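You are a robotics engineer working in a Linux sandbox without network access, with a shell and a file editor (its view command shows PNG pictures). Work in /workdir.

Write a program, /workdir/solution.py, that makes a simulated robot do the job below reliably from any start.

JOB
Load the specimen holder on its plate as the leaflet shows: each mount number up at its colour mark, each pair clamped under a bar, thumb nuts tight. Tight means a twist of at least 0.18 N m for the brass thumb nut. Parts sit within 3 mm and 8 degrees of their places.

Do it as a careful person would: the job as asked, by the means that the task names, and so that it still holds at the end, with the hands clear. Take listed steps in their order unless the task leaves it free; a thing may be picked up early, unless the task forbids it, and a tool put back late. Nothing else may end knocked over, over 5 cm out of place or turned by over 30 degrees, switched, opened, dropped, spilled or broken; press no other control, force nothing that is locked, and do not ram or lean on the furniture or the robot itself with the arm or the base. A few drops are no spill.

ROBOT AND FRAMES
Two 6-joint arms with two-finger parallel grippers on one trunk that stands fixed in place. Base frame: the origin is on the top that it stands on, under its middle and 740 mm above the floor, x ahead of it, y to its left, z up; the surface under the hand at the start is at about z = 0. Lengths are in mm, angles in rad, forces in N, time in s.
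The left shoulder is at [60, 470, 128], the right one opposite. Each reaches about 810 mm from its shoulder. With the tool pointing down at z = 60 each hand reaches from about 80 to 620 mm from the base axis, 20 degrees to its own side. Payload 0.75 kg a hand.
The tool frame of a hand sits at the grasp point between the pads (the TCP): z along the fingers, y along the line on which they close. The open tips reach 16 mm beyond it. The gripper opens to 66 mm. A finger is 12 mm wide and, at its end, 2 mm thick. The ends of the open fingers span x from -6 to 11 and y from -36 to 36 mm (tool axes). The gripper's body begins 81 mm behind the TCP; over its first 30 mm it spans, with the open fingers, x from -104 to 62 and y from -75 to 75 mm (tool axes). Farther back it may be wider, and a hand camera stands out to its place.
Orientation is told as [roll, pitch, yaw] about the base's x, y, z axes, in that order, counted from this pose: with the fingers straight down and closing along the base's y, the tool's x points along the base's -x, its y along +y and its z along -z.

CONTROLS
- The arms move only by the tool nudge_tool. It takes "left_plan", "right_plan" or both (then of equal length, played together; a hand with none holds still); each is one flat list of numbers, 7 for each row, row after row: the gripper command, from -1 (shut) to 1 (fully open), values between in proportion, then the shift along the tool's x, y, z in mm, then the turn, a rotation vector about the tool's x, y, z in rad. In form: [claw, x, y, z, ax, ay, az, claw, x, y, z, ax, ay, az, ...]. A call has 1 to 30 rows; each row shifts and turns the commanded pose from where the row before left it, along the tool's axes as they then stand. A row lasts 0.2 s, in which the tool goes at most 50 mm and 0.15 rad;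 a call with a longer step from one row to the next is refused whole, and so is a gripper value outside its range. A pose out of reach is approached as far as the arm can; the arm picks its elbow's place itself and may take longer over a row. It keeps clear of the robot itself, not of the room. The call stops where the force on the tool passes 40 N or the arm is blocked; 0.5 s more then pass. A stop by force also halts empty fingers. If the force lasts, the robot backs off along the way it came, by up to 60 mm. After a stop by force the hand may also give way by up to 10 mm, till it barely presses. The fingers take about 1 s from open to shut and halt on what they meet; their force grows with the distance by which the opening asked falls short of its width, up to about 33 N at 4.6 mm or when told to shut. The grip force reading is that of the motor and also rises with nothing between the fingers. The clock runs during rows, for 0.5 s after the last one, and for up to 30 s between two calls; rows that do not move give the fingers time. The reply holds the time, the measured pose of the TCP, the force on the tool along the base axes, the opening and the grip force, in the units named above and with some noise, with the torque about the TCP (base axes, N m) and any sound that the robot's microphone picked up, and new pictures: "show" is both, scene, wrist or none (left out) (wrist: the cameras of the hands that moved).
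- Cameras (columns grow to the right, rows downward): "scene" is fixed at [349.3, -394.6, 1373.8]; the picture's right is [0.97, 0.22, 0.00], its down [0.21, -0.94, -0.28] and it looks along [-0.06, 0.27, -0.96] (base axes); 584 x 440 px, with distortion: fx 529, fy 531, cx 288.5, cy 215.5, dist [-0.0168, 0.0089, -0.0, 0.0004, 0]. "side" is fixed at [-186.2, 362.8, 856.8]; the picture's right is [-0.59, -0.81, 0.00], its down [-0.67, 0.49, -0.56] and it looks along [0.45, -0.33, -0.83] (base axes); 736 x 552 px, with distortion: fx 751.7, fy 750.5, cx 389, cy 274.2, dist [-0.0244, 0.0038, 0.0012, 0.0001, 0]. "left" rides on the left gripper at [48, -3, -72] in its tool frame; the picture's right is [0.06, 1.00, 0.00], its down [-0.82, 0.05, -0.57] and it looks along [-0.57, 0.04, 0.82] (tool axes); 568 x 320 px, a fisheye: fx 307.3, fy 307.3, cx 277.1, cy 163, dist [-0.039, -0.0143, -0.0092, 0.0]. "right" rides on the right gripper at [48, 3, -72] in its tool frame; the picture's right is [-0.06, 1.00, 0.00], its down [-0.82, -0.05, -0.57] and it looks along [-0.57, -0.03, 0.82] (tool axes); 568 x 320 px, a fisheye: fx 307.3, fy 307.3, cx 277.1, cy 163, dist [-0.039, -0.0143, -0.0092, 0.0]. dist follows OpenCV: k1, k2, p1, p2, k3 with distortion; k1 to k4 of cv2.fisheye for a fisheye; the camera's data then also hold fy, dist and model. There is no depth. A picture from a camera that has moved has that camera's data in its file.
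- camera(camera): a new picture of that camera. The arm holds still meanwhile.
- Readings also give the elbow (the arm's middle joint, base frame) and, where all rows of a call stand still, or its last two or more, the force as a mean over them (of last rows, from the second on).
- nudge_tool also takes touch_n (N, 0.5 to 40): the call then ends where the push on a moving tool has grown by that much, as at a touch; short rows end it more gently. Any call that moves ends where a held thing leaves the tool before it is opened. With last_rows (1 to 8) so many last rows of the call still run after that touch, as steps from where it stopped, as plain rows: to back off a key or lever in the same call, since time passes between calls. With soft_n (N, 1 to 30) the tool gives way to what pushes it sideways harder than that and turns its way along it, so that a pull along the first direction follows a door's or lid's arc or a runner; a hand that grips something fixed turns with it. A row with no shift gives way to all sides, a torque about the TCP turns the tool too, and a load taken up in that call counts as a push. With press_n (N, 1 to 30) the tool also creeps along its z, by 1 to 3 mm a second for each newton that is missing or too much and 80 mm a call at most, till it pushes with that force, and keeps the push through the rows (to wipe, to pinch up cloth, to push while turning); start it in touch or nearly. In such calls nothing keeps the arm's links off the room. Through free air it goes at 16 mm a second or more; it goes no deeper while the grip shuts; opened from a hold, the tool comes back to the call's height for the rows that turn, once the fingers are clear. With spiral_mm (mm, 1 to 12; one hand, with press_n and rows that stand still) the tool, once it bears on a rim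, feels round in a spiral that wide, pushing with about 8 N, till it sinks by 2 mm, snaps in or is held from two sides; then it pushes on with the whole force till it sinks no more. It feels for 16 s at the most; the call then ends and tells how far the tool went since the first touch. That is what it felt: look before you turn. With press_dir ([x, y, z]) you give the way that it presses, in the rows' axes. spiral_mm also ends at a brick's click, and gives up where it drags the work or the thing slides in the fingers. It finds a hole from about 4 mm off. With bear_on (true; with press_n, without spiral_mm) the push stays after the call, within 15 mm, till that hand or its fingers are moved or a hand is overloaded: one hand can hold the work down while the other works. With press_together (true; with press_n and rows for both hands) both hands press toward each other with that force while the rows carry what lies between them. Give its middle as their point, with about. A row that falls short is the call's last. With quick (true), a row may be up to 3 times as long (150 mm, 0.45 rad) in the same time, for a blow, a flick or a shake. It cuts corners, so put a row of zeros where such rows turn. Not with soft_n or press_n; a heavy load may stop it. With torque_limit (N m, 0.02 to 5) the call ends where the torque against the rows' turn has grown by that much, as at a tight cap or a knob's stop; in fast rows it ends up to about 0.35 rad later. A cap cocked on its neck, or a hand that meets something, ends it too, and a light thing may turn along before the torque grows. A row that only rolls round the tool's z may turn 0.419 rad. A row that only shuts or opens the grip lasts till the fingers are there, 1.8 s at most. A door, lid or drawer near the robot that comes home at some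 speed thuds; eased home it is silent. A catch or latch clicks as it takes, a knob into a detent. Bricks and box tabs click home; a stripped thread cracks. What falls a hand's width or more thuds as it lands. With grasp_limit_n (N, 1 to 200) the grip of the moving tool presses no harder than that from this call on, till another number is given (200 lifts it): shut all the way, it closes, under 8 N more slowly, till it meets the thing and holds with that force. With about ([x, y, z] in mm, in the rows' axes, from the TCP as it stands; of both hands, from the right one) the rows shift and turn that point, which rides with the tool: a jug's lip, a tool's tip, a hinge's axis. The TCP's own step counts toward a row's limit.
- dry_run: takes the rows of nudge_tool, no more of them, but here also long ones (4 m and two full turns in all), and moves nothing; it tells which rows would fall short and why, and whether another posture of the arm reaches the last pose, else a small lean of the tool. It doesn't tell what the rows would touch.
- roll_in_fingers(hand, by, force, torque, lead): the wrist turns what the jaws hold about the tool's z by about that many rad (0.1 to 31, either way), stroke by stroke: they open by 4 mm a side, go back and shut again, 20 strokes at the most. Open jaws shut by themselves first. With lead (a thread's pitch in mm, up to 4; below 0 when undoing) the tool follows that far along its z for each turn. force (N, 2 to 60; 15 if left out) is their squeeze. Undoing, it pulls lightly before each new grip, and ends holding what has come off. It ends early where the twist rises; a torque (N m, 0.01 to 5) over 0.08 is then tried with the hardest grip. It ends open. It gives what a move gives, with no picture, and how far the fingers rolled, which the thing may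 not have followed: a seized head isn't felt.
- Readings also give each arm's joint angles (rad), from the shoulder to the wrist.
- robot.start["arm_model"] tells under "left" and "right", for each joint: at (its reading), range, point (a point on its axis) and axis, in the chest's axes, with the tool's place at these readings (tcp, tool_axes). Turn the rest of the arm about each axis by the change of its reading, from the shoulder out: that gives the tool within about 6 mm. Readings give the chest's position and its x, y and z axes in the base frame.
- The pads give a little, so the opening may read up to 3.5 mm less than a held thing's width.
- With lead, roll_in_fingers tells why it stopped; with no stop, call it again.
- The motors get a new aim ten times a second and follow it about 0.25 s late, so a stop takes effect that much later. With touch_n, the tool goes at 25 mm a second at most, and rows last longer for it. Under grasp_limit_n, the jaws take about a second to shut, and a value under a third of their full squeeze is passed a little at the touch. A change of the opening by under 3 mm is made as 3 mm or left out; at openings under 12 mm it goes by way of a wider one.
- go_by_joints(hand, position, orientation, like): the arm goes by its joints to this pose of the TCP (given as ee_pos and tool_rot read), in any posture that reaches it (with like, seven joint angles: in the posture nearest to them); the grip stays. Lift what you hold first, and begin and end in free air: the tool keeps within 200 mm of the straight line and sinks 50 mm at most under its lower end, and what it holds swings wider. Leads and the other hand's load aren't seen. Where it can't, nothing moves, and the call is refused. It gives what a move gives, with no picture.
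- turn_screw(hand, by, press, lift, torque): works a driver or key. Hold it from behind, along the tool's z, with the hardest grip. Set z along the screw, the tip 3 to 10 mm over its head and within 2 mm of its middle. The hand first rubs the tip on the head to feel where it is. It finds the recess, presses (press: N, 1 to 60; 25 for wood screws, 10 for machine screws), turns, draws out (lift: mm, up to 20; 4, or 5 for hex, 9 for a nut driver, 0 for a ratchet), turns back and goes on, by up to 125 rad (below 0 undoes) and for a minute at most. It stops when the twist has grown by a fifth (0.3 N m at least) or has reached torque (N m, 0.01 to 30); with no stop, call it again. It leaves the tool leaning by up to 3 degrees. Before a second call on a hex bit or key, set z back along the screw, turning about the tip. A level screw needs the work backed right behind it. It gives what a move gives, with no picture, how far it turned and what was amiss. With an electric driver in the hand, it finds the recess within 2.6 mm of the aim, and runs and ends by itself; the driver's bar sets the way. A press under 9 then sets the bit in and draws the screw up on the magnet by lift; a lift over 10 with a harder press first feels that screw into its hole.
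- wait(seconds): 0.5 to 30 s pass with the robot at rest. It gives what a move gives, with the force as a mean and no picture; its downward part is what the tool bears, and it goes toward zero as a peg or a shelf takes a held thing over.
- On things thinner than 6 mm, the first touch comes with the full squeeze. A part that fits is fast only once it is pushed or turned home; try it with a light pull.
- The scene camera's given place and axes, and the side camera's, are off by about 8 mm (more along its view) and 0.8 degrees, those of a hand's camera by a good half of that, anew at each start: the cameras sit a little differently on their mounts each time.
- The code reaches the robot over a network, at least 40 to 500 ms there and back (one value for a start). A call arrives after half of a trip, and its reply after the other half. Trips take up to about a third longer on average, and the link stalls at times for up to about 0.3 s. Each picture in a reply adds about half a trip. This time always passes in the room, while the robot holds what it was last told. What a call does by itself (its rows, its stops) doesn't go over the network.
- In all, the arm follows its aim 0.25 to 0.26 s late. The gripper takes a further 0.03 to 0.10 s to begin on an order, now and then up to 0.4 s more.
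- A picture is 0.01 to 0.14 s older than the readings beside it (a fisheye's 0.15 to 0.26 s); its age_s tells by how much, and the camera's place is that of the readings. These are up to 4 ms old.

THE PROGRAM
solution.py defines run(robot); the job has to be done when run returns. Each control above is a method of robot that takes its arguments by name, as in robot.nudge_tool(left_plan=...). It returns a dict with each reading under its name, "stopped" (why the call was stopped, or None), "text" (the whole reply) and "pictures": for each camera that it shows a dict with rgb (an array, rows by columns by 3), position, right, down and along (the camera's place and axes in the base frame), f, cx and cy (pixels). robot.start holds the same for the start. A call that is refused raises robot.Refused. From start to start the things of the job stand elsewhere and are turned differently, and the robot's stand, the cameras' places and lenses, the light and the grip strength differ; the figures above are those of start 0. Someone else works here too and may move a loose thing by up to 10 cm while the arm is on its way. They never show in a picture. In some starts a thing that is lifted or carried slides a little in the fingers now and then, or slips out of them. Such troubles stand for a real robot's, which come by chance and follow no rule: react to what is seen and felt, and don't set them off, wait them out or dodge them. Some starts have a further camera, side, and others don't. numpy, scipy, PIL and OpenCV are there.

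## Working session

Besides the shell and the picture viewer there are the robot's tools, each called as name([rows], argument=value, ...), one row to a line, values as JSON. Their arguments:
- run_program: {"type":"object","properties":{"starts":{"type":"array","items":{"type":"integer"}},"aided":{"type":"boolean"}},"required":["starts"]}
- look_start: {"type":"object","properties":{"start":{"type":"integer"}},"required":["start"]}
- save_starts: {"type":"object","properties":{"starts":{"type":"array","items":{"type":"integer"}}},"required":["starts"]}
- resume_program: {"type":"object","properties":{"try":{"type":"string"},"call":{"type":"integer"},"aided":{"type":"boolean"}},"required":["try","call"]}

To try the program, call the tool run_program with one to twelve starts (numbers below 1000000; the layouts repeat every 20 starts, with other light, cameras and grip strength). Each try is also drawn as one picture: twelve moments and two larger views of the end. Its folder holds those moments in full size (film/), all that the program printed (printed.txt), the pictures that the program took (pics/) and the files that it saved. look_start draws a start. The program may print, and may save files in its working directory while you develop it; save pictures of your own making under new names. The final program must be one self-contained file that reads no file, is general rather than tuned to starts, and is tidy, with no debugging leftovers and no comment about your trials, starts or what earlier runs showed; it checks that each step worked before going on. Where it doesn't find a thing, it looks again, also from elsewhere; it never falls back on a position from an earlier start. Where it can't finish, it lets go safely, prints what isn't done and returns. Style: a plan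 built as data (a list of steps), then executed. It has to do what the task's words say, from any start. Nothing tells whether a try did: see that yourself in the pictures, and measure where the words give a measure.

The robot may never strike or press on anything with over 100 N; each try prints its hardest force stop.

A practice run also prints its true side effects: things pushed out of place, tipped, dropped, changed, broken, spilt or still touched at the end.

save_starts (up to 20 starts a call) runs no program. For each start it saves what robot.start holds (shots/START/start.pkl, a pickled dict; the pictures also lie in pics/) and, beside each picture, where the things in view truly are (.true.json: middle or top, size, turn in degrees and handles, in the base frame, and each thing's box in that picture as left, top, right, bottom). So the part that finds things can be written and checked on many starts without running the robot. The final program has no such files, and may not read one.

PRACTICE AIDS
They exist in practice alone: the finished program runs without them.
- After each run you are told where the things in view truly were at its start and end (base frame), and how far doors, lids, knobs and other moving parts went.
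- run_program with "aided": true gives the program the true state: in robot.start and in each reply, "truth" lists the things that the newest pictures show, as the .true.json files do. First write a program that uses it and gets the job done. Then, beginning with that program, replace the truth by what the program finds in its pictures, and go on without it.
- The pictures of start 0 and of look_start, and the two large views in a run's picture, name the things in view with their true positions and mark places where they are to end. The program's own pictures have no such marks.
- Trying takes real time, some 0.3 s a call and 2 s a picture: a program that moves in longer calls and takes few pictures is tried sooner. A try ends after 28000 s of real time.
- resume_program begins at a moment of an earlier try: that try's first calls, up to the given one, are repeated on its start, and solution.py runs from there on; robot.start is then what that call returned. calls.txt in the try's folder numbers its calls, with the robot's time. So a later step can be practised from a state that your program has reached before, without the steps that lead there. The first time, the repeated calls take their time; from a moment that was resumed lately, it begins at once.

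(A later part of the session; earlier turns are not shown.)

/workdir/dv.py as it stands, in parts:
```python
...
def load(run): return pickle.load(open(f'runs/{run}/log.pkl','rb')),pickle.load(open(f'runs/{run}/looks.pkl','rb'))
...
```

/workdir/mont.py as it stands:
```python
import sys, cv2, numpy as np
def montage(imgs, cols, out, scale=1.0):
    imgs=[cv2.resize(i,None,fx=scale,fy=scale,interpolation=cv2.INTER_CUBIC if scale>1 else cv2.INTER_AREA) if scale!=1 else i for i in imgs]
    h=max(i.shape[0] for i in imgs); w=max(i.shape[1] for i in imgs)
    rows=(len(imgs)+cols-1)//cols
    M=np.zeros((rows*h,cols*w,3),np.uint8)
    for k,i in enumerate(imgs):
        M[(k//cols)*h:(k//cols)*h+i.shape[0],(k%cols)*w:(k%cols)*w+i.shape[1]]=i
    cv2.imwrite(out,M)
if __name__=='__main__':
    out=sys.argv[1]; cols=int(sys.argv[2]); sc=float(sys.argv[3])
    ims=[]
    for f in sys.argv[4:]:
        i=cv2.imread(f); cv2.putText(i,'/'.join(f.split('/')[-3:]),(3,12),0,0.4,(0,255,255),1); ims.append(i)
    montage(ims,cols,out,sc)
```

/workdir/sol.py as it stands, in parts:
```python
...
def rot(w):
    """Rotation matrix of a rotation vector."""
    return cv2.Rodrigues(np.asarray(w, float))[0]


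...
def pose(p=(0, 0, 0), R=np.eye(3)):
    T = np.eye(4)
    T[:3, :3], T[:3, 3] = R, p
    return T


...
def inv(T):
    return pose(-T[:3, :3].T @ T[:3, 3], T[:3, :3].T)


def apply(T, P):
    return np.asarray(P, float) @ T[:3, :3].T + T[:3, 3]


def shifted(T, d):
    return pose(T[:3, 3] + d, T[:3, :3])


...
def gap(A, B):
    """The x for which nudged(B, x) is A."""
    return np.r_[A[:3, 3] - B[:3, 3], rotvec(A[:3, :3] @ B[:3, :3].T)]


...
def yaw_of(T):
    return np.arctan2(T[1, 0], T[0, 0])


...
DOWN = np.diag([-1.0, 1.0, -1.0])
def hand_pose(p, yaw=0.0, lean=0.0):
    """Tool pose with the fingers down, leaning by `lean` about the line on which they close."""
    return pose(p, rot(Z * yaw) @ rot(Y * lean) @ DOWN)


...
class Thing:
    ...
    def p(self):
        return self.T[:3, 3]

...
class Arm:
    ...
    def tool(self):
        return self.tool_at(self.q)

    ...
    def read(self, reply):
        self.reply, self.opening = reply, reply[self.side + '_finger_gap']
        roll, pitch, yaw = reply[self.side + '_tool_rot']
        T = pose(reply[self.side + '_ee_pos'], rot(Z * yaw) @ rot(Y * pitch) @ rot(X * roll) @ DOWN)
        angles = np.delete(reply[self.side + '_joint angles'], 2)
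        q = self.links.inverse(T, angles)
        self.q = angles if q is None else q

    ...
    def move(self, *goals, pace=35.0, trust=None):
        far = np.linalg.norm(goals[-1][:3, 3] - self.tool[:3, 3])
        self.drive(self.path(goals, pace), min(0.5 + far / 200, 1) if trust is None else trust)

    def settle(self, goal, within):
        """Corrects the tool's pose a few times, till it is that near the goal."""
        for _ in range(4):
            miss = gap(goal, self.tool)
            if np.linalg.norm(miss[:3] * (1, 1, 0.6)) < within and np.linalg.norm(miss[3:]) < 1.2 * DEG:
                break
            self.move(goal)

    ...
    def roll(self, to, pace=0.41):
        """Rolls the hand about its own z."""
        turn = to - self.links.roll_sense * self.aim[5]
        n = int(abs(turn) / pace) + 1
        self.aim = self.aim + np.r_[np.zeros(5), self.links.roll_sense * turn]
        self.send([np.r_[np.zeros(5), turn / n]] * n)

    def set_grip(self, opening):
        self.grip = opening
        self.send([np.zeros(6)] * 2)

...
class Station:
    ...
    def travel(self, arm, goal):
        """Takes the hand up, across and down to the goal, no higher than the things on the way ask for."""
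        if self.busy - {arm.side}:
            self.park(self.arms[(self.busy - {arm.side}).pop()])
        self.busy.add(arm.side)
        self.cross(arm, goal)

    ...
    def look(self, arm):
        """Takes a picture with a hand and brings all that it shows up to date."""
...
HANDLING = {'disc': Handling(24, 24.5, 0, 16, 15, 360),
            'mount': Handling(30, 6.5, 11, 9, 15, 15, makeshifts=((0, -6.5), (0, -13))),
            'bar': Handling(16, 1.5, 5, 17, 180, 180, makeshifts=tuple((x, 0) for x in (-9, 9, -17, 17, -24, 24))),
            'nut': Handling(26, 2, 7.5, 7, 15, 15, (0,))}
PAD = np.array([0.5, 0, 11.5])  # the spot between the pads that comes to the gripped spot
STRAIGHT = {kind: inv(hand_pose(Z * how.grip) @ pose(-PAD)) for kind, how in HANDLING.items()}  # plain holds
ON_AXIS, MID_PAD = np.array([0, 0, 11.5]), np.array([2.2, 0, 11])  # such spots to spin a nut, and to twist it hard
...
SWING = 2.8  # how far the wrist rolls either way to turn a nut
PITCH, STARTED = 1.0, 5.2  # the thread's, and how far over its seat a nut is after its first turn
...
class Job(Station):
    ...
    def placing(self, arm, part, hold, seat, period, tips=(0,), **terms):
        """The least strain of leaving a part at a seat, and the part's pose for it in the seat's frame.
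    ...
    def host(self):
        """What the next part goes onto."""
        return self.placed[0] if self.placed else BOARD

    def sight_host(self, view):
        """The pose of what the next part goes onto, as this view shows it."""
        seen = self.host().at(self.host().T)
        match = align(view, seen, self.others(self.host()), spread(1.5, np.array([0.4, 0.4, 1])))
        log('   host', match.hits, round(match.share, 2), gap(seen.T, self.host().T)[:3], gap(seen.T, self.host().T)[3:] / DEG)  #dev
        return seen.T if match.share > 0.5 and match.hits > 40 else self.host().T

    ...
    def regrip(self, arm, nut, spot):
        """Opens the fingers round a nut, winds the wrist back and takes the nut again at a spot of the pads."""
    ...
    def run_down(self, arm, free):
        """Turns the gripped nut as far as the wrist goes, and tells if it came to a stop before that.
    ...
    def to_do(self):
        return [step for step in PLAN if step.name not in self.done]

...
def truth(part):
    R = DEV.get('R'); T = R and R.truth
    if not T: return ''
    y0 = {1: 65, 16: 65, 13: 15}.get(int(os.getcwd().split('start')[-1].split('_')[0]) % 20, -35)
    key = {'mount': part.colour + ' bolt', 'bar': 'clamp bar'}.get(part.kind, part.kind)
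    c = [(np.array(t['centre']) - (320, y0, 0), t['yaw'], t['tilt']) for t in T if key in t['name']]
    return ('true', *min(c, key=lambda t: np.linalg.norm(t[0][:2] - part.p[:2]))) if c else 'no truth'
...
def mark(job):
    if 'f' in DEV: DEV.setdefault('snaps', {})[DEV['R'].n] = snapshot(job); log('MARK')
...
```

```bash
cd /workdir && cut -c1-330 runs/017_start1/out.txt | tail -42; echo; cut -c1-500 runs/018_start1/out.txt; echo; cut -c1-260 runs/021_start2/out.txt; sed -n '/def nut_shape/,/^$/p' src/a_geom.py
```

```text
left_finger_gap: 38.5
left_grasp_force: 0.1
left_joint angles: [1.058, 0.419, 0.0, 1.48, 0.052, 1.232, -0.513]
left_elbow: [147.0, 316.1, 377.9]
right_ee_pos: [76.1, -270.2, 220.0]
right_tool_rot: [0.032, 0.002, 0.049]
right_ft_force: [0.0, 0.0, 0.7]
right_mean force: [0.03, -0.02, -0.13]
right_torque: [-0.01, 0.0, 0.02]
right_finger_gap: 38.3
right_grasp_force: 0.1
right_joint angles: [1.484, -0.55, 0.0, 2.103, 0.007, 1.555, 1.435]
right_elbow: [50.9, -575.0, 414.9]
chest position: [-0.0, -0.1, 128.0]
chest axes: [[1.0, 0.0, 0.0], [0.0, 1.0, 0.0], [0.0, 0.0, 1.0]]
fingers rolled: 0.122
strokes: 2
stopped: the twist at the wrist rose to the torque asked for
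builtin [275.3, 65.6, 79.6] -2.505 lag -2.199 F [1.9, -3.0, 0.0] T 0.03 38.9 0.1 [([282.0, 64.0, 66.0], 90.0)]  ['fingers rolled: 2.007']
clock: 605.9
left_ee_pos: [275.3, 65.6, 79.6]
left_tool_rot: [0.04, -0.028, 2.735]
left_ft_force: [1.9, -3.0, 0.0]
left_mean force: [2.21, -3.68, -0.13]
left_torque: [-0.01, 0.02, 0.03]
left_finger_gap: 38.9
left_grasp_force: 0.1
left_joint angles: [1.061, 0.412, 0.0, 1.499, 0.052, 1.227, -2.505]
left_elbow: [144.9, 317.9, 378.9]
right_ee_pos: [76.1, -270.2, 220.0]
right_tool_rot: [0.032, 0.002, 0.049]
right_ft_force: [-0.7, 0.7, 0.4]
right_mean force: [-0.03, 0.03, 0.12]
right_torque: [0.0, 0.02, 0.03]
right_finger_gap: 38.3
right_grasp_force: 0.0
right_joint angles: [1.484, -0.55, 0.0, 2.103, 0.007, 1.555, 1.435]
right_elbow: [50.9, -575.0, 414.9]
chest position: [-0.0, -0.1, 128.0]
chest axes: [[1.0, 0.0, 0.0], [0.0, 1.0, 0.0], [0.0, 0.0, 1.0]]
fingers rolled: 2.007
strokes: 2

0 500.9 [276.9, 65.4, 85.5] [0.023, -0.026, 2.436] [1.066, 0.421, 0.0, 1.463, 0.031, 1.274, -2.791] F [0.6, 1.0, 6.0] T 0.01 24.8 32.9 [([320.0, 64.0, 45.0], -90.0), ([281.0, 64.0, 72.0], 157.0)]  [] ['stopped', 'text', 'clock', 'chest position', 'chest axes', 'truth', 'pictures']
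builtin 560.7 [277.5, 66.3, 78.9] [-0.035, 0.028, -1.25] [1.065, 0.438, 0.0, 1.457, 0.03, 1.279, -0.194] F [1.4, -3.4, -0.7] T -0.04 59.0 0.1 [([320.0, 65.0, 45.0], -91.0), ([281.0, 65.0, 70.0], -47.0)]  ['fingers rolled: 10.001', 'strokes: 5'] ['stopped', 'text', 'clock', 'chest position', 'chest axes', 'fingers rolled', 'strokes', 'truth', 'pictures']
builtin 603.0 [277.4, 65.2, 78.2] [-0.038, 0.002, -1.787] [1.065, 0.436, 0.0, 1.463, 0.028, 1.271, -0.731] F [0.6, -0.7, 0.3] T 0.01 39.1 0.0 [([320.0, 65.0, 45.0], -90.0), ([281.0, 65.0, 68.0], 102.0)]  ['fingers rolled: 10.001', 'strokes: 5'] ['stopped', 'text', 'clock', 'chest position', 'chest axes', 'fingers rolled', 'strokes', 'truth', 'pictures']
builtin 643.7 [278.1, 66.9, 77.8] [-0.04, -0.017, -2.33] [1.063, 0.438, 0.0, 1.463, 0.03, 1.274, -1.278] F [-1.2, 2.2, -0.6] T 0.04 39.2 0.1 [([320.0, 65.0, 45.0], -91.0), ([281.0, 66.0, 67.0], -110.0)]  ['fingers rolled: 10.001', 'strokes: 5'] ['stopped', 'text', 'clock', 'chest position', 'chest axes', 'fingers rolled', 'strokes', 'truth', 'pictures']
builtin 688.4 [277.4, 59.6, 83.4] [-0.051, 0.012, -1.765] [1.07, 0.457, 0.0, 1.412, 0.031, 1.316, -0.705] F [-0.2, -0.1, -0.2] T 0.03 59.8 0.0 [([320.0, 64.0, 45.0], -90.0), ([281.0, 64.0, 66.0], 99.0)] the twist at the wrist rose to the torque asked for ['fingers rolled: 6.65', 'strokes: 4', 'stopped: the twist at the wrist rose to the torque asked for'] ['stopped', 'text', 'clock', 'chest position', 'chest axes', 'fingers rolled', 'strokes', 'truth', 'pictures']
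still 689.7 [277.4, 59.8, 83.5] [-0.051, 0.012, -1.767] [1.07, 0.457, 0.0, 1.412, 0.031, 1.316, -0.705] F [-1.6, 2.2, -0.6] T 0.01 39.8 0.0 [([320.0, 64.0, 45.0], -90.0), ([281.0, 64.0, 66.0], 99.0)]  [] ['stopped', 'text', 'clock', 'chest position', 'chest axes', 'truth', 'pictures']
up 691.2 [276.7, 60.4, 102.2] [-0.066, 0.03, -1.768] [1.07, 0.454, 0.0, 1.354, 0.031, 1.4, -0.705] F [-1.0, -0.1, -2.2] T -0.01 39.8 0.0 [([320.0, 64.0, 45.0], -90.0), ([281.0, 64.0, 66.0], 99.0)]  [] ['stopped', 'text', 'clock', 'chest position', 'chest axes', 'truth', 'pictures']

roll 0.00/1 [288.1, -40.9, 80.9] -1.648 F [-0.9, -3.4, 0.6] T 0.07 24.6 23.2 [([320.0, -35.0], -91.0), ([281.0, -35.0], -122.0)] 
roll 0.04/1 [287.8, -40.5, 80.8] -2.224 F [0.5, 0.5, 1.7] T 0.19 24.6 23.2 [([320.0, -35.0], -90.0), ([281.0, -35.0], -122.0)] 
roll 0.04/1 [287.9, -40.1, 80.8] -2.18 F [0.6, -1.0, 3.1] T 0.21 24.8 22.4 [([320.0, -35.0], -91.0), ([281.0, -35.0], -123.0)] 
roll 0.04/1 [287.4, -40.2, 80.9] -2.133 F [-0.9, -0.5, 3.1] T 0.13 24.8 23.4 [([320.0, -35.0], -91.0), ([281.0, -35.0], -123.0)] 
roll 0.04/1 [287.8, -40.1, 80.8] -2.098 F [1.0, 0.6, 2.4] T 0.13 24.8 22.5 [([320.0, -35.0], -91.0), ([281.0, -35.0], -123.0)] 
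roll 0.04/1 [288.3, -40.3, 80.8] -2.047 F [1.0, 0.5, 4.2] T 0.09 24.8 23.0 [([320.0, -35.0], -91.0), ([281.0, -35.0], -124.0)] 
roll 0.04/1 [288.4, -40.3, 80.7] -2.016 F [0.3, -1.9, 0.4] T 0.15 24.8 23.0 [([320.0, -35.0], -91.0), ([281.0, -35.0], -124.0)] 
roll 0.04/1 [288.8, -40.5, 80.7] -1.981 F [0.5, -1.0, -0.5] T 0.21 24.8 23.0 [([320.0, -35.0], -91.0), ([281.0, -35.0], -124.0)] 
roll 0.04/1 [289.4, -40.6, 80.9] -1.941 F [0.4, -1.0, 1.1] T 0.16 24.6 23.2 [([320.0, -35.0], -91.0), ([281.0, -35.0], -124.0)] 
roll 0.20/1 [288.1, -40.3, 80.7] -2.058 F [1.0, -0.4, 1.7] T 0.14 24.8 23.2 [([320.0, -35.0], -90.0), ([281.0, -35.0], -124.0)] 
roll 0.41/1 [290.2, -41.1, 80.2] -1.852 F [0.0, -0.3, 3.0] T 0.18 24.6 23.0 [([320.0, -35.0], -91.0), ([281.0, -34.0], -125.0)] 
roll 0.41/1 [290.1, -40.9, 80.0] -1.859 F [1.4, 1.8, 3.3] T 0.23 24.6 22.7 [([320.0, -35.0], -91.0), ([281.0, -35.0], -125.0)] 
roll 0.41/1 [290.1, -40.8, 80.2] -1.855 F [0.1, -2.6, 1.6] T 0.22 24.8 23.3 [([320.0, -35.0], -91.0), ([281.0, -34.0], -126.0)] 
roll 0.82/2 [292.9, -45.4, 79.7] -1.431 F [-1.2, -7.9, 1.8] T 0.12 22.2 22.7 [([320.0, -35.0], -91.0), ([281.0, -34.0], -127.0)] 
roll 0.82/2 [288.6, -41.5, 80.0] -1.447 F [-1.6, -3.0, 0.1] T 0.21 24.6 23.0 [([320.0, -35.0], -91.0), ([281.0, -34.0], -128.0)] 
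roll 1.64/4 [290.9, -48.5, 77.6] -0.599 F [1.9, 0.3, 0.6] T 0.0 0.0 18.3 [([324.0, -24.0], -90.0), ([285.0, -24.0], -129.0)] stopped in row 4 (right hand): the held thing left the tool; the commanded pose is now the measured one
roll 1.64/4 [289.4, -49.5, 78.5] -0.604 F [-0.7, -2.6, 1.6] T 0.0 0.0 17.7 [([323.0, -25.0], -90.0), ([284.0, -25.0], -129.0)] 
roll 0.04/1 [293.3, -49.1, 79.5] -2.204 F [1.0, -0.1, -0.2] T 0.01 0.0 18.2 [([323.0, -26.0], -90.0), ([284.0, -26.0], -129.0)] 
roll 0.04/1 [293.1, -49.2, 79.4] -2.162 F [1.9, -0.1, 5.4] T 0.04 0.0 18.0 [([323.0, -26.0], -90.0), ([284.0, -26.0], -129.0)] 
roll 0.04/1 [293.0, -49.4, 79.2] -2.128 F [1.3, 0.1, 5.5] T 0.02 0.0 18.8 [([323.0, -26.0], -90.0), ([284.0, -26.0], -129.0)] 
roll 0.04/1 [292.8, -49.3, 79.3] -2.082 F [-0.1, -1.5, 2.5] T 0.01 0.0 17.9 [([323.0, -26.0], -90.0), ([284.0, -25.0], -129.0)] 
roll 0.04/1 [292.5, -49.3, 79.1] -2.049 F [-0.7, -0.9, 4.6] T 0.02 0.0 18.2 [([323.0, -26.0], -91.0), ([284.0, -25.0], -130.0)] 
roll 0.04/1 [292.3, -49.3, 79.1] -2.009 F [1.5, 0.0, 3.5] T 0.03 0.0 18.1 [([323.0, -26.0], -91.0), ([284.0, -25.0], -130.0)] 
roll 0.04/1 [292.1, -49.4, 79.1] -1.969 F [-1.4, -3.2, 5.5] T 0.06 0.0 18.4 [([323.0, -26.0], -91.0), ([284.0, -25.0], -130.0)] 
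roll 0.04/1 [291.9, -49.5, 79.2] -1.923 F [-1.8, -4.0, 3.8] T 0.07 0.0 17.8 [([323.0, -25.0], -91.0), ([284.0, -25.0], -130.0)] 
roll 0.00/2 [292.6, -54.9, 80.1] -1.929 F [-3.3, -11.4, 6.8] T 0.11 33.1 0.0 [([328.0, -14.0], -91.0), ([289.0, -13.0], -130.0)] 
builtin 0.18 [290.6, -50.0, 79.7] -1.922 F [-0.9, 0.7, 0.4] T 0.03 0.0 17.4 [([328.0, -14.0], -91.0), ([289.0, -13.0], -130.0)] the jaws are shut, and hold nothing
builtin 0.22 [290.6, -50.0, 79.6] -1.922 F [0.0, -0.6, 0.0] T 0.01 0.0 17.7 [([328.0, -14.0], -91.0), ([289.0, -13.0], -130.0)] the jaws are shut, and hold nothing
def nut_shape():
    bore = ((0, 0, 3.5),)
    head, collar = cylinder(12.9, -3.5, 7.5, holes=bore), cylinder(7.7, -7.5, -3.5, holes=bore)
    rings = [ring(12.65, 7.35), ring(12.8, -3.5), ring(3.55, 7.5, n=16), ring(7.7, -7.5, n=16), ring(3.5, -7.5, n=12)]
    return Shape([head, collar], np.vstack(rings), [head, collar])
```

```bash
cd /workdir && grep -n "MARK" runs/042_start2013/out.txt | tail -6; sed -n '/STEP nut tight over the black/,$p' runs/042_start2013/out.txt | cut -c1-170 | head -50; cat > n35.py <<'E'
from u1 import *
import sys
d=sys.argv[1]; lo,hi=int(sys.argv[2]),int(sys.argv[3])
log=pickle.load(open(d+'/log.pkl','rb')); c=None; rows=[]
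y0={1:65,16:65,13:15}.get(int(d.split('start')[-1].split('_')[0])%20,-35)
for name,kw,r in log[1:]:
    if name=='nudge_tool' and lo<=r['n']<=hi:
        side=[k for k in kw if k.endswith('_plan')][0][:-5]; P=np.reshape(kw[side+'_plan'],(-1,7))
        ro,pi,ya=r[side+'_tool_rot']; z=(rot(Z*ya)@rot(Y*pi)@rot(X*ro)@DOWN)[:,2]
        q=r[side+'_joint angles'][6]
        if c is None: c=-q
        else: c+=P[:,6].sum()
        t=[t for t in r['truth'] if 'nut' in t['name'] and t['centre'][2]>60]
        print(r['n'],P[0,0].round(1),P[:,6].sum().round(3),'q',q,'lag %.3f'%(c+q),'tw %.2f'%(-z@r[side+'_torque']),r[side+'_finger_gap'],[x['yaw'] for x in t],r[side+'_ee_pos'],r[side+'_ft_force'])
E
python n35.py runs/042_start2013 752 812
```

```text
298:[226 402] MARK
324:[246 444] MARK
368:[421 633] MARK
390:[439 672] MARK
440:[616 864] MARK
478:[649 933] MARK
[649 933] STEP nut tight over the black pair
[649 933] MARK
[652 951]   crossed 2 50 [ 0.01 -1.71  1.01]
[653 951]   look left 80 0.99 [ 2.92  1.88 -0.6 ] [-0.4   0.64  0.31]
[653 951]    host 115 0.96 [-0.71  0.12  1.2 ] [ 0.03  0.24 -0.13]
[656 955]    regrip [-0.41  0.93 -0.21]
[671 968]    run down 2.78 -0.04 0.026 [-0.7, 1.0, 3.2] 24.6 20.9
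[671 968]       5.2 ('true', array([19., 34., 71.]), -125.0, 0)
[676 975]    regrip [-0.21  0.84  0.66]
[691 988]    run down 2.78 0.04 0.03 [-0.5, -0.6, -6.9] 24.6 20.8
[691 988]       4.3 ('true', array([19., 33., 72.]), -83.0, 1)
[694 993]    regrip [ 0.7  -0.68  0.98]
[709 1006]    run down 2.79 -0.02 0.03 [-0.2, 0.2, 2.0] 24.9 20.9
[709 1006]       3.4 ('true', array([19., 33., 69.]), -43.0, 0)
[712 1011]    regrip [-0.23  0.64  0.14]
[727 1024]    run down 2.79 -0.01 0.033 [2.0, -3.0, 0.4] 24.6 21.3
[727 1024]       2.5 ('true', array([19., 34., 68.]), -3.0, 0)
[730 1030]    regrip [-0.34  0.64  0.51]
[745 1042]    run down 2.79 -0.03 0.033 [-0.9, 2.8, 0.6] 24.9 20.9
[745 1042]       1.6 ('true', array([19., 34., 67.]), 37.0, 0)
[748 1048]    regrip [-0.32 -0.76  0.13]
[769 1066]    run down 2.36 0.17 0.031 [-0.3, -0.4, -0.8] 24.6 20.7
[769 1066]       0.8 ('true', array([19., 34., 66.]), 132.0, 0)
[772 1071]    regrip [ 0.25  0.46 -0.91]
[777 1076]    wrench [0.16 0.17 0.07 0.04] [-1.01 -0.68 -0.12] [1.4, -0.8, -0.2] 24.6
[777 1076]       0.0 ('true', array([19., 34., 66.]), 130.0, 0)
[781 1080]    regrip [ 0.86 -0.84  0.79]
[785 1083]    wrench [0.14 0.11 0.08] [-0.48 -0.31  0.11] [2.4, -4.3, 0.0] 24.9
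[785 1083]       0.0 ('true', array([19., 34., 66.]), 130.0, 0)
[788 1086]    regrip [-0.05  0.57 -0.52]
[792 1090]    wrench [0.17 0.14 0.12] [-1.17 -0.75  0.19] [2.4, -2.2, 0.5] 24.9
[792 1090]       0.0 ('true', array([19., 34., 66.]), 130.0, 0)
[797 1095]    regrip [ 0.15 -0.25 -0.03]
[801 1098]    wrench [0.14 0.12 0.09] [-1.18 -0.56 -0.4 ] [3.6, -5.0, 0.7] 24.9
[801 1098]       0.0 ('true', array([19., 34., 66.]), 129.0, 0)
[804 1102]    regrip [-1.11 -0.33  0.6 ]
[809 1106]    wrench [0.1  0.14 0.09 0.06] [ 0.67 -0.9   0.12] [-1.2, 1.9, 0.9] 24.6
[809 1106]       0.0 ('true', array([19., 34., 66.]), 129.0, 0)
[812 1109]    regrip [-0.03  0.06 -1.18]
[816 1112]    wrench [0.14 0.12 0.12] [-1.4  -0.27 -0.51] [0.2, -0.6, -0.2] 24.9
[816 1112]       0.0 ('true', array([19., 34., 66.]), 128.0, 0)
[819 1116]    regrip [ 0.25  0.25 -0.01]
[823 1119]    wrench [0.16 0.15 0.1 ] [-0.08 -0.88 -0.08] [-1.0, 2.1, -0.3] 24.9
[823 1119]       0.0 ('true', array([19., 34., 66.]), 128.0, 0)
[826 1122]    regrip [0.18 0.06 0.21]
[830 1126]    wrench [0.2  0.15 0.12] [-0.58 -0.41 -0.18] [4.2, -5.1, -0.3] 24.9
[830 1126]       0.0 ('true', array([19., 34., 66.]), 128.0, 0)
[833 1129]   look left 78 0.96 [ 2.91  0.57 -0.75] [-0.15  0.7   0.04]
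[833 1129]    host 110 0.96 [-0.88  0.29  1.44] [-0.01  0.26 -0.51]
[833 1129]  sits nut 67 0.9 [-0.18 -0.59  0.68] [1.87 0.02 0.16] ('true', array([19., 34., 66.]), 128.0, 0)
752 -1.0 0.405 q 1.578 lag 0.000 tw 0.03 24.9 [-16.0, -32.0, -15.0] [335.7, 46.6, 84.5] [2.9, -3.3, -1.0]
753 -1.0 0.404 q 1.173 lag -0.001 tw 0.01 24.9 [-16.0, -55.0, -15.0] [335.5, 46.7, 84.5] [0.8, -1.9, -0.3]
754 -1.0 0.405 q 0.768 lag -0.001 tw 0.03 24.9 [-16.0, -79.0, -15.0] [335.4, 46.8, 84.5] [2.8, -3.7, -0.5]
755 -1.0 0.405 q 0.363 lag -0.001 tw 0.00 24.9 [-16.0, -102.0, -15.0] [335.4, 46.9, 84.3] [2.8, -4.0, 0.5]
756 -1.0 0.404 q -0.04 lag -0.000 tw 0.05 24.9 [-16.0, -125.0, -15.0] [335.4, 46.9, 84.3] [3.6, -4.2, -0.4]
757 -1.0 0.403 q -0.44 lag 0.003 tw -0.01 24.9 [-16.0, -148.0, -15.0] [335.4, 46.9, 84.3] [0.9, -0.5, -1.3]
758 -1.0 0.4 q -0.841 lag 0.002 tw 0.02 24.9 [-16.0, -171.0, -15.0] [335.4, 46.9, 84.3] [0.9, -2.2, -2.0]
759 -1.0 0.401 q -1.243 lag 0.001 tw 0.06 24.9 [-16.0, 166.0, -15.0] [335.3, 46.9, 84.3] [1.0, -1.7, -0.8]
760 -1.0 0.402 q -1.635 lag 0.010 tw 0.14 24.9 [-16.0, 145.0, -15.0] [335.4, 46.9, 84.3] [1.3, -1.1, -0.5]
761 -1.0 0.083 q -1.716 lag 0.012 tw 0.12 24.9 [-16.0, 142.0, -15.0] [335.3, 46.8, 84.6] [1.5, -1.5, -0.6]
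762 -1.0 0.079 q -1.792 lag 0.016 tw 0.15 24.9 [-16.0, 139.0, -15.0] [335.3, 46.8, 84.7] [0.7, -2.0, -0.4]
763 -1.0 0.078 q -1.873 lag 0.013 tw 0.15 24.9 [-16.0, 136.0, -15.0] [335.4, 46.8, 84.8] [0.6, -3.2, -0.1]
764 -1.0 0.078 q -1.953 lag 0.011 tw 0.15 24.9 [-16.0, 134.0, -15.0] [335.6, 46.9, 84.9] [1.1, -3.7, -0.3]
765 -1.0 0.08 q -2.033 lag 0.011 tw 0.13 24.9 [-16.0, 133.0, -15.0] [335.8, 47.0, 85.2] [-1.4, -0.3, -2.4]
766 -1.0 0.083 q -2.112 lag 0.015 tw 0.13 24.9 [-16.0, 132.0, -15.0] [335.8, 47.0, 85.4] [-0.1, 0.2, -0.9]
767 -1.0 0.077 q -2.197 lag 0.007 tw 0.13 24.4 [-16.0, 132.0, -15.0] [335.8, 46.9, 85.6] [-0.4, 0.9, -0.9]
768 -1.0 0.087 q -2.281 lag 0.010 tw 0.15 24.6 [-16.0, 132.0, -15.0] [335.9, 46.8, 85.7] [-0.7, 0.7, -0.4]
769 -1.0 0.085 q -2.358 lag 0.018 tw 0.20 24.6 [-16.0, 132.0, -15.0] [335.9, 46.7, 86.0] [-0.3, -0.4, -0.8]
770 0.1 0.0 q -2.381 lag -0.005 tw 0.03 34.7 [-16.0, 132.0, -15.0] [335.8, 46.7, 86.2] [-0.4, -0.1, -1.4]
771 0.1 -5.183 q 2.789 lag -0.018 tw 0.03 34.7 [-16.0, 132.0, -15.0] [335.6, 47.0, 85.7] [2.3, -3.3, -0.1]
772 0.1 0.01 q 2.789 lag -0.008 tw 0.03 34.7 [-16.0, 132.0, -15.0] [335.0, 48.8, 82.4] [4.5, -4.4, -0.5]
773 -1.0 0.0 q 2.791 lag -0.006 tw 0.01 24.9 [-16.0, 132.0, -15.0] [334.8, 48.8, 82.4] [3.0, -4.1, 0.2]
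774 -1.0 0.181 q 2.637 lag 0.021 tw 0.19 24.9 [-16.0, 130.0, -15.0] [334.9, 49.3, 82.5] [1.4, -2.2, -0.7]
775 -1.0 0.053 q 2.578 lag 0.015 tw 0.20 24.9 [-16.0, 130.0, -15.0] [335.1, 49.8, 82.6] [1.1, -1.1, -0.8]
776 -1.0 0.06 q 2.512 lag 0.010 tw 0.10 24.6 [-16.0, 130.0, -15.0] [335.3, 49.6, 82.7] [3.6, -4.7, -1.3]
777 -1.0 0.065 q 2.449 lag 0.012 tw 0.07 24.6 [-16.0, 130.0, -15.0] [335.5, 49.8, 82.5] [1.4, -0.8, -0.2]
778 0.1 0.0 q 2.436 lag -0.001 tw 0.04 34.7 [-16.0, 130.0, -15.0] [334.6, 49.3, 82.9] [1.2, -2.3, -1.2]
779 0.1 -0.003 q 2.433 lag -0.008 tw 0.01 34.7 [-16.0, 130.0, -15.0] [335.4, 46.6, 84.1] [-2.4, 3.4, -0.8]
780 0.1 -0.369 q 2.791 lag -0.019 tw -0.00 34.7 [-16.0, 130.0, -15.0] [335.7, 45.6, 83.9] [-2.4, 4.9, -1.1]
781 0.1 0.012 q 2.793 lag -0.005 tw 0.03 34.7 [-16.0, 130.0, -15.0] [335.6, 47.5, 84.1] [4.1, -5.0, -0.7]
782 -1.0 0.0 q 2.793 lag -0.005 tw 0.03 24.9 [-16.0, 130.0, -15.0] [335.4, 47.5, 84.2] [2.5, -5.1, 0.5]
783 -1.0 0.176 q 2.632 lag 0.010 tw 0.18 24.9 [-16.0, 130.0, -15.0] [335.6, 47.5, 84.2] [3.4, -4.3, 0.8]
784 -1.0 0.062 q 2.571 lag 0.011 tw 0.14 24.9 [-16.0, 130.0, -15.0] [335.6, 47.9, 84.0] [2.6, -3.5, 0.8]
785 -1.0 0.058 q 2.508 lag 0.006 tw 0.11 24.9 [-16.0, 130.0, -15.0] [335.7, 48.0, 84.1] [2.4, -4.3, 0.0]
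786 0.1 0.0 q 2.499 lag -0.003 tw -0.01 34.7 [-16.0, 130.0, -15.0] [335.8, 48.2, 84.2] [1.8, -4.8, -1.0]
787 0.1 -0.308 q 2.789 lag -0.021 tw -0.01 34.7 [-16.0, 130.0, -15.0] [335.8, 48.4, 84.0] [2.3, -2.7, -1.1]
788 0.1 0.011 q 2.793 lag -0.006 tw -0.02 34.7 [-16.0, 130.0, -15.0] [334.7, 48.9, 82.8] [1.1, 0.7, -0.1]
789 -1.0 0.0 q 2.793 lag -0.006 tw 0.03 24.9 [-16.0, 130.0, -15.0] [334.8, 49.0, 82.8] [1.8, -2.3, 0.3]
790 -1.0 0.183 q 2.637 lag 0.021 tw 0.21 24.9 [-16.0, 130.0, -15.0] [335.1, 49.3, 82.6] [1.0, -2.2, 1.9]
791 -1.0 0.054 q 2.578 lag 0.016 tw 0.17 24.9 [-16.0, 130.0, -15.0] [335.2, 50.1, 82.6] [1.4, -2.8, 1.5]
792 -1.0 0.061 q 2.513 lag 0.012 tw 0.15 24.9 [-16.0, 130.0, -15.0] [335.5, 50.2, 82.6] [2.4, -2.2, 0.5]
793 0.1 0.0 q 2.498 lag -0.003 tw 0.01 34.7 [-16.0, 130.0, -15.0] [332.4, 48.4, 82.7] [1.3, -1.6, -0.5]
794 0.1 0.003 q 2.498 lag 0.000 tw 0.02 34.7 [-16.0, 130.0, -15.0] [334.3, 46.6, 84.2] [-3.2, 2.9, -0.2]
795 0.1 -0.308 q 2.794 lag -0.012 tw 0.01 34.7 [-16.0, 130.0, -15.0] [335.3, 46.2, 83.9] [-1.6, 2.8, 0.0]
796 0.1 0.009 q 2.784 lag -0.012 tw -0.01 34.7 [-16.0, 130.0, -15.0] [335.6, 47.4, 82.8] [3.3, -5.2, -0.1]
797 0.1 -0.006 q 2.791 lag -0.011 tw -0.02 34.7 [-16.0, 130.0, -15.0] [334.9, 48.1, 83.3] [3.6, -4.9, -0.6]
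798 -1.0 0.0 q 2.793 lag -0.009 tw 0.01 24.9 [-16.0, 130.0, -15.0] [334.9, 48.2, 83.3] [2.6, -4.1, 0.0]
799 -1.0 0.18 q 2.639 lag 0.017 tw 0.17 24.9 [-16.0, 129.0, -15.0] [335.0, 49.7, 83.5] [1.1, -0.6, 0.9]
800 -1.0 0.057 q 2.585 lag 0.020 tw 0.15 24.9 [-16.0, 129.0, -15.0] [335.2, 49.5, 83.6] [2.1, -3.5, -1.3]
801 -1.0 0.053 q 2.524 lag 0.012 tw 0.12 24.9 [-16.0, 129.0, -15.0] [335.4, 49.4, 83.7] [3.6, -5.0, 0.7]
802 0.1 0.0 q 2.513 lag 0.001 tw -0.01 34.7 [-16.0, 129.0, -15.0] [333.7, 48.6, 83.8] [0.6, -2.2, -1.1]
803 0.1 -0.296 q 2.796 lag -0.012 tw -0.01 34.7 [-16.0, 129.0, -15.0] [333.6, 48.5, 83.9] [1.8, -3.0, -0.6]
804 0.1 0.004 q 2.798 lag -0.005 tw 0.01 34.7 [-16.0, 129.0, -15.0] [333.6, 48.0, 83.9] [-2.3, 3.2, -0.9]
805 -1.0 0.0 q 2.798 lag -0.005 tw 0.00 24.9 [-16.0, 129.0, -15.0] [334.7, 48.7, 84.1] [-2.1, 4.0, 2.9]
806 -1.0 0.176 q 2.639 lag 0.011 tw 0.13 24.9 [-16.0, 129.0, -15.0] [335.0, 48.8, 84.1] [-2.8, 3.7, 1.1]
807 -1.0 0.058 q 2.576 lag 0.007 tw 0.18 24.9 [-16.0, 129.0, -15.0] [335.5, 48.1, 84.1] [-3.2, 4.0, -0.6]
808 -1.0 0.062 q 2.512 lag 0.005 tw 0.12 24.9 [-16.0, 129.0, -15.0] [335.6, 48.1, 84.0] [-1.4, 2.4, -0.2]
809 -1.0 0.066 q 2.438 lag -0.003 tw 0.09 24.6 [-16.0, 129.0, -15.0] [335.6, 48.0, 84.0] [-1.2, 1.9, 0.9]
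810 0.1 0.0 q 2.435 lag -0.006 tw 0.01 34.7 [-16.0, 129.0, -15.0] [335.7, 48.0, 84.0] [-0.9, 1.4, 1.1]
811 0.1 -0.369 q 2.789 lag -0.021 tw -0.01 34.7 [-16.0, 129.0, -15.0] [335.8, 48.0, 83.9] [-1.2, 3.0, -0.2]
812 0.1 0.013 q 2.793 lag -0.004 tw -0.04 34.7 [-16.0, 129.0, -15.0] [334.7, 48.4, 82.1] [2.5, -5.5, -0.6]
```

```bash
cd /workdir && cut -c1-200 runs/017_start1/out.txt | head -30; grep -n "MARK" runs/041_start5113/out.txt | tail -6
```

```text
grip [278.2, 63.9, 82.2] 2.794 lag 0.000 F [-1.3, 5.3, -0.3] T -0.02 24.5 33.5 [([281.0, 65.0, 67.0], 1.0)]  []
roll 3.90 [279.0, 65.0, 81.6] -1.098 lag 0.008 F [-1.8, 4.9, -0.5] T -0.02 24.5 32.8 [([281.0, 64.0, 67.0], 139.0)]  []
roll 0.05 [279.1, 64.9, 81.6] -1.145 lag 0.011 F [-2.6, 5.4, 0.6] T 0.01 24.5 33.0 [([281.0, 64.0, 66.0], 136.0)]  []
roll 0.05 [279.1, 64.9, 81.6] -1.19 lag 0.016 F [-2.6, 5.4, 0.0] T -0.01 24.5 33.3 [([281.0, 64.0, 66.0], 134.0)]  []
roll 0.05 [279.2, 64.8, 81.6] -1.244 lag 0.012 F [-2.2, 5.0, 0.1] T 0.1 24.5 32.9 [([281.0, 64.0, 66.0], 131.0)]  []
roll 0.05 [279.2, 64.8, 81.6] -1.29 lag 0.016 F [-1.6, 4.2, 0.1] T 0.07 24.5 33.1 [([281.0, 64.0, 66.0], 128.0)]  []
roll 0.05 [279.3, 64.7, 81.6] -1.344 lag 0.012 F [-2.0, 4.7, -0.3] T 0.11 24.5 33.4 [([281.0, 64.0, 66.0], 125.0)]  []
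roll 0.05 [279.4, 64.7, 81.6] -1.389 lag 0.017 F [-1.5, 3.7, 2.2] T 0.05 24.5 33.3 [([281.0, 64.0, 66.0], 122.0)]  []
roll 0.05 [279.4, 64.6, 81.6] -1.436 lag 0.020 F [-2.0, 2.9, 2.4] T 0.1 24.5 33.0 [([281.0, 64.0, 66.0], 120.0)]  []
roll 0.05 [279.5, 64.6, 81.6] -1.485 lag 0.021 F [-1.0, 4.8, 1.7] T 0.09 24.5 32.8 [([281.0, 64.0, 66.0], 117.0)]  []
roll 0.05 [279.5, 64.5, 81.6] -1.536 lag 0.020 F [-1.5, 3.4, 3.5] T 0.1 24.5 33.1 [([281.0, 64.0, 66.0], 114.0)]  []
roll 0.05 [279.5, 64.6, 81.5] -1.581 lag 0.025 F [-1.6, 2.6, 3.0] T 0.13 24.5 32.8 [([281.0, 64.0, 66.0], 112.0)]  []
roll 0.05 [279.3, 64.4, 81.5] -1.635 lag 0.021 F [-2.4, 3.0, 2.1] T 0.09 24.5 33.5 [([281.0, 64.0, 66.0], 111.0)]  []
roll 0.05 [279.2, 64.3, 81.5] -1.684 lag 0.022 F [-1.6, 3.0, 2.0] T 0.15 24.5 33.8 [([281.0, 64.0, 66.0], 110.0)]  []
roll 0.05 [279.1, 64.2, 81.5] -1.73 lag 0.026 F [-0.7, 3.4, 1.9] T 0.14 24.5 33.4 [([281.0, 64.0, 66.0], 108.0)]  []
roll 0.05 [279.1, 64.1, 81.4] -1.777 lag 0.029 F [-1.9, 3.8, 1.9] T 0.17 24.5 33.5 [([281.0, 64.0, 66.0], 106.0)]  []
roll 0.05 [279.1, 64.1, 81.4] -1.826 lag 0.030 F [-1.7, 3.9, 1.7] T 0.2 24.5 32.7 [([281.0, 64.0, 66.0], 103.0)]  []
roll 0.05 [279.1, 64.1, 81.4] -1.873 lag 0.033 F [-3.4, 4.5, -0.2] T 0.19 24.5 33.0 [([281.0, 64.0, 66.0], 101.0)]  []
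roll 0.05 [279.1, 64.0, 81.4] -1.92 lag 0.036 F [-3.1, 4.6, 0.9] T 0.24 24.5 33.1 [([281.0, 64.0, 66.0], 99.0)]  []
roll 0.05 [279.2, 64.0, 81.4] -1.974 lag 0.032 F [-1.2, 1.0, 1.6] T 0.29 24.5 32.8 [([281.0, 64.0, 66.0], 97.0)]  []
roll 0.05 [279.3, 64.0, 81.4] -2.019 lag 0.037 F [0.4, 1.1, 2.2] T 0.33 24.5 32.6 [([281.0, 64.0, 66.0], 96.0)]  []
roll 0.05 [279.4, 64.0, 81.4] -2.065 lag 0.041 F [-0.4, 1.1, -0.3] T 0.34 24.5 32.7 [([281.0, 64.0, 66.0], 94.0)]  []
roll 0.05 [279.5, 64.2, 81.4] -2.119 lag 0.037 F [-0.5, 1.4, -0.2] T 0.29 24.3 33.0 [([281.0, 64.0, 66.0], 93.0)]  []
roll 0.05 [279.7, 64.2, 81.4] -2.169 lag 0.037 F [1.1, -0.7, 0.8] T 0.29 24.7 33.1 [([281.0, 64.0, 66.0], 92.0)]  []
roll 0.05 [279.7, 64.1, 81.4] -2.229 lag 0.027 F [-0.2, 1.2, 0.5] T 0.23 24.7 32.7 [([281.0, 64.0, 66.0], 92.0)]  []
roll 0.05 [279.8, 64.1, 81.4] -2.281 lag 0.025 F [-0.4, 0.3, 0.1] T 0.16 24.7 33.0 [([281.0, 64.0, 66.0], 92.0)]  []
open [279.8, 64.0, 81.4] -2.302 lag 0.004 F [-1.6, 3.0, -0.6] T 0.01 39.6 0.1 [([281.0, 64.0, 66.0], 92.0)]  []
roll -2.00 [279.0, 62.8, 81.3] -0.309 lag -0.003 F [-1.4, 2.0, -0.7] T 0.03 39.6 0.1 [([281.0, 64.0, 66.0], 92.0)]  []
builtin [278.7, 62.5, 81.5] -0.513 lag -0.207 F [-0.3, 1.6, -0.1] T 0.01 38.5 0.1 [([281.0, 64.0, 66.0], 91.0)] the twist at the wrist rose to the torque asked for ['fingers rolled: 0.122']
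clock: 597.4
305:[222 488] MARK
327:[240 533] MARK
365:[386 742] MARK
386:[403 787] MARK
421:[547 994] MARK
458:[578 1071] MARK
```

```bash
cd /workdir && cat > exp/tw0.py <<'E'
def seat_it(job):
    step = job.to_do()[0]; self = job
    seat = self.host().T @ step.seat
    nut = min(self.placed, key=lambda part: np.linalg.norm(part.p - seat[:3, 3]))
    if hasattr(job, 'there'): return job.arms[min(job.busy)], nut, job.there
    ways = [(*self.placing(arm, nut, STRAIGHT['nut'], seat, 15, wrist=-SWING), arm) for arm in self.arms.values()]
    _, offset, arm = min(ways, key=lambda way: way[0] + 20 * (way[2].side not in self.busy))
    arm.grip = HANDLING['nut'].width + 9
    self.travel(arm, shifted(nut.T @ offset, 32 * Z) @ inv(STRAIGHT['nut']))
    there = (self.sight_host(self.look(arm)) @ step.seat)[:3, 3]
    arm.settle(shifted(arm.tool, (there - apply(arm.tool, PAD)) * (1, 1, 0)), 2)
    free = [0.03]
    for _ in range(12):
        self.regrip(arm, there + Z * (nut.p[2] - seat[2, 3]), ON_AXIS)
        seated = self.run_down(arm, free)
        nut.T = shifted(nut.T, -Z * min(PITCH * (arm.wrist + SWING) / (2 * np.pi), nut.p[2] - seat[2, 3]))
        log('     ', truth(nut))
        if seated: break
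    arm.set_grip(35); job.there = there; mark(job)
    return arm, nut, there
def take(job, arm, there, spot, wrist=-2.6):
    arm.set_grip(35)
    around = lambda spot: hand_pose(there + Z * 2, yaw_of(arm.tool) + np.pi) @ pose(-np.array(spot, float))
    if np.linalg.norm(gap(around(ON_AXIS), arm.tool)[:2]) > 3: arm.move(around(ON_AXIS), pace=8)
    arm.roll(wrist); T = around(spot); arm.move(T, pace=8); arm.settle(T, 1.0); arm.set_grip(0)
def trace(job, arm, nut, steps, tag, **k):
    start, out, W = arm.tool, [], []
    for s in steps:
        n = int(abs(s) / 0.415) + 1
        arm.aim = arm.aim + np.r_[np.zeros(5), arm.links.roll_sense * s]
        r = job.robot.nudge_tool(**{arm.side + '_plan': [-1, 0, 0, 0, 0, 0, s / n] * n}, **k); arm.read(r)
        if r['stopped']: arm.aim = arm.q.copy(); log('   stopped', r['stopped'])
        out.append('%.2f/%.0f/%.1f' % (arm.twist, truth(nut)[2], arm.opening))
        if np.linalg.norm(gap(arm.tool, start)[:2]) > 3 or r['stopped']: break
    log(tag, ' '.join(out), gap(arm.tool, start)[:3] @ arm.tool[:3, :3], truth(nut)[1])
E
cat exp/tw0.py - > exp/now.py <<'E'
def experiment(job):
    arm, nut, there = seat_it(job)
    for spot in ((2.2, 0, 11), (0, 0, 11.5), (3.5, 0, 11), (2.2, 0, 9), (2.2, 0, 13)):
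        take(job, arm, there, spot); trace(job, arm, nut, [0.04] * 22, f'fine {spot}')
    for i in range(6):
        take(job, arm, there, MID_PAD, -2.6 + 0.065 * i); trace(job, arm, nut, [0.41], 'fast')
    for i in range(4):
        take(job, arm, there, MID_PAD, -2.6 + 0.1 * i); trace(job, arm, nut, [0.6], 'long')
    arm.set_grip(35)
E
echo "042_start2013 649" > resume.txt
```

```text
(no output)
```

resume_program(try="042_start2013", call=649, aided=true)

```text
start 2013: the program ran to its end; ended at 1225 s after 288 calls; force stops 0; side effects: none; picture: runs/043_start2013/film.png
truly, at the start (base frame, mm): six-place holder disc middle [320.0, 210.0, 41.0], turned -90.0 degrees; red bolt section mount middle [302.0, -119.0, 23.0], turned 81.0 degrees; red bolt section mount middle [378.0, -258.0, 23.0], turned -139.0 degrees; mount clamp bar middle [265.0, 350.0, 25.0], turned -90.0 degrees; green bolt section mount middle [360.0, -185.0, 23.0], turned -90.0 degrees; green bolt section mount middle [270.0, -245.0, 23.0], turned -90.0 degrees; mount clamp bar middle [320.0, 350.0, 25.0], turned -90.0 degrees; black bolt section mount middle [360.0, -125.0, 23.0], turned -90.0 degrees; black bolt section mount middle [270.0, -185.0, 23.0], turned -90.0 degrees; mount clamp bar middle [375.0, 350.0, 25.0], turned -90.0 degrees; brass thumb nut middle [224.0, -300.0, 20.0], turned -180.0 degrees; brass thumb nut middle [345.0, -366.0, 20.0], turned -22.0 degrees; brass thumb nut middle [421.0, -320.0, 20.0], turned 139.0 degrees; orange cloth middle [279.0, -482.0, 22.0], its own corners [[346.0, -455.0, 17.0], [326.0, -567.0, 22.0], [333.0, -511.0, 52.0], [242.0, -396.0, 1.0]], 22% lying open
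truly, at the end (base frame, mm): six-place holder disc middle [319.0, 15.0, 45.0], turned -91.0 degrees; red bolt section mount middle [279.0, -6.0, 38.0], turned 92.0 degrees; red bolt section mount middle [280.0, 38.0, 38.0], turned -67.0 degrees; mount clamp bar middle [279.0, 16.0, 54.0], turned -91.0 degrees; green bolt section mount middle [358.0, -8.0, 38.0], turned -120.0 degrees; green bolt section mount middle [318.0, -29.0, 38.0], turned -77.0 degrees; mount clamp bar middle [338.0, -19.0, 54.0], turned 29.0 degrees; black bolt section mount middle [358.0, 38.0, 38.0], turned -58.0 degrees; black bolt section mount middle [319.0, 61.0, 38.0], turned 178.0 degrees; mount clamp bar middle [338.0, 49.0, 54.0], turned -31.0 degrees; brass thumb nut middle [338.0, -19.0, 66.0], turned -16.0 degrees; brass thumb nut middle [339.0, 49.0, 66.0], turned 122.0 degrees; brass thumb nut middle [280.0, 16.0, 66.0], turned -15.0 degrees; loading plate middle [319.0, 15.0, 26.0], turned -90.0 degrees; specimen holder work board middle [310.0, 15.0, 10.0], turned -90.0 degrees; specimen holder leaflet middle [545.0, 15.0, 133.0], turned -90.0 degrees
```

```bash
cd /workdir && d=$(ls -d runs/043*); echo $d; grep -v -E "regrip|crossed|look|host" $d/out.txt | cut -c1-420
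```

```text
runs/043_start2013
[671 968]    run down 2.75 -0.01 0.029 [-0.1, -0.4, 3.4] 24.6 20.5
[671 968]       ('true', array([19., 34., 71.]), -125.0, 0)
[690 987]    run down 2.79 -0.03 0.025 [-1.5, 1.0, -0.5] 24.9 21.3
[690 987]       ('true', array([19., 34., 70.]), -85.0, 0)
[710 1007]    run down 2.77 0.01 0.029 [1.5, -1.4, -0.2] 24.9 21.7
[710 1007]       ('true', array([19., 34., 69.]), -44.0, 0)
[729 1026]    run down 2.79 0.03 0.028 [-0.6, 0.9, -0.6] 24.9 20.6
[729 1026]       ('true', array([19., 34., 68.]), -4.0, 0)
[747 1045]    run down 2.79 -0.01 0.028 [3.5, -3.1, -1.9] 24.9 21.5
[747 1045]       ('true', array([19., 34., 68.]), 36.0, 0)
[763 1062]    run down 1.97 0.18 0.028 [-0.2, 0.1, 0.9] 25.2 20.9
[763 1062]       ('true', array([19., 34., 66.]), 132.0, 0)
[764 1063] MARK
[783 1081] fine (2.2, 0, 11) 0.09/132/24.9 0.14/132/24.6 0.10/132/24.6 0.09/132/24.6 0.19/132/24.6 0.19/132/24.6 0.21/132/24.6 0.23/131/24.6 0.20/130/24.6 0.15/130/24.9 0.19/130/24.9 0.14/130/24.9 0.15/130/24.9 0.12/129/24.9 0.16/129/24.9 [-2.94 -0.99 -0.99] [19. 34. 66.]
[808 1103] fine (0, 0, 11.5) 0.13/129/24.9 0.14/129/24.9 0.12/129/24.6 0.07/129/24.6 0.10/129/24.6 0.13/129/24.6 0.17/129/24.6 0.21/129/24.6 0.21/129/24.6 0.19/128/24.6 0.16/128/24.9 0.19/128/24.9 0.17/128/24.9 0.16/128/24.6 0.12/128/24.9 0.14/128/24.9 0.16/128/24.9 0.21/128/24.9 0.23/127/24.9 [-3.    0.24 -1.42] [19. 34. 66.]
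[823 1116] fine (3.5, 0, 11) 0.16/127/24.9 0.19/127/24.9 0.15/127/24.9 0.13/127/24.6 0.09/127/24.6 0.09/127/24.6 0.16/127/24.6 0.18/127/24.6 0.22/127/24.6 0.27/127/24.6 0.21/126/24.6 [-2.96 -1.62 -0.79] [19. 34. 66.]
[852 1140] fine (2.2, 0, 9) 0.16/126/24.9 0.10/126/24.9 0.15/126/24.9 0.12/126/24.9 0.10/126/24.6 0.10/126/24.6 0.14/126/24.6 0.15/126/24.6 0.24/126/24.6 0.26/125/24.6 0.20/125/24.6 0.21/125/24.9 0.17/125/24.9 0.17/125/24.9 0.10/125/24.9 0.11/125/24.9 0.14/125/24.9 0.15/125/24.9 0.16/125/24.9 0.21/125/24.9 0.23/124/24.9 0.16/124/24.9 [-0.75 -1.62 -2.78] [19. 34. 66.]
[873 1159] fine (2.2, 0, 13) 0.23/124/24.9 0.14/124/24.6 0.16/124/24.9 0.13/124/24.9 0.04/124/24.6 0.08/124/24.4 0.06/124/24.6 0.10/124/24.6 0.17/124/24.6 0.22/124/24.6 0.21/124/24.6 0.21/123/24.6 0.17/123/24.6 0.18/123/24.6 0.21/123/24.6 0.20/123/24.6 0.08/123/24.9 [-2.81 -1.26 -2.12] [19. 34. 66.]
[880 1166] fast 0.22/123/24.6 [-0.65 -0.85  0.2 ] [19. 34. 66.]
[886 1172] fast 0.21/123/24.9 [-1.45 -0.56 -0.1 ] [19. 34. 66.]
[892 1178] fast 0.15/122/24.9 [-2.59 -0.76 -0.02] [19. 34. 66.]
[898 1184] fast 0.16/122/24.9 [-1.87 -0.82 -0.09] [19. 34. 66.]
[903 1189] fast 0.10/122/24.9 [-1.25 -0.77 -0.  ] [19. 34. 66.]
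[908 1194] fast 0.14/122/25.2 [-1.16 -0.97 -0.06] [19. 34. 66.]
[915 1201] long 0.14/122/24.9 [-1.34 -1.09 -0.18] [19. 34. 66.]
[920 1207] long 0.16/122/24.9 [-2.25 -1.19 -0.12] [19. 34. 66.]
[929 1216] long 0.16/122/25.2 [-1.56 -0.56 -0.39] [19. 34. 66.]
[936 1224] long 0.15/122/24.9 [-3.33 -0.95 -0.29] [19. 34. 66.]
[937 1225] END cpu 3
```

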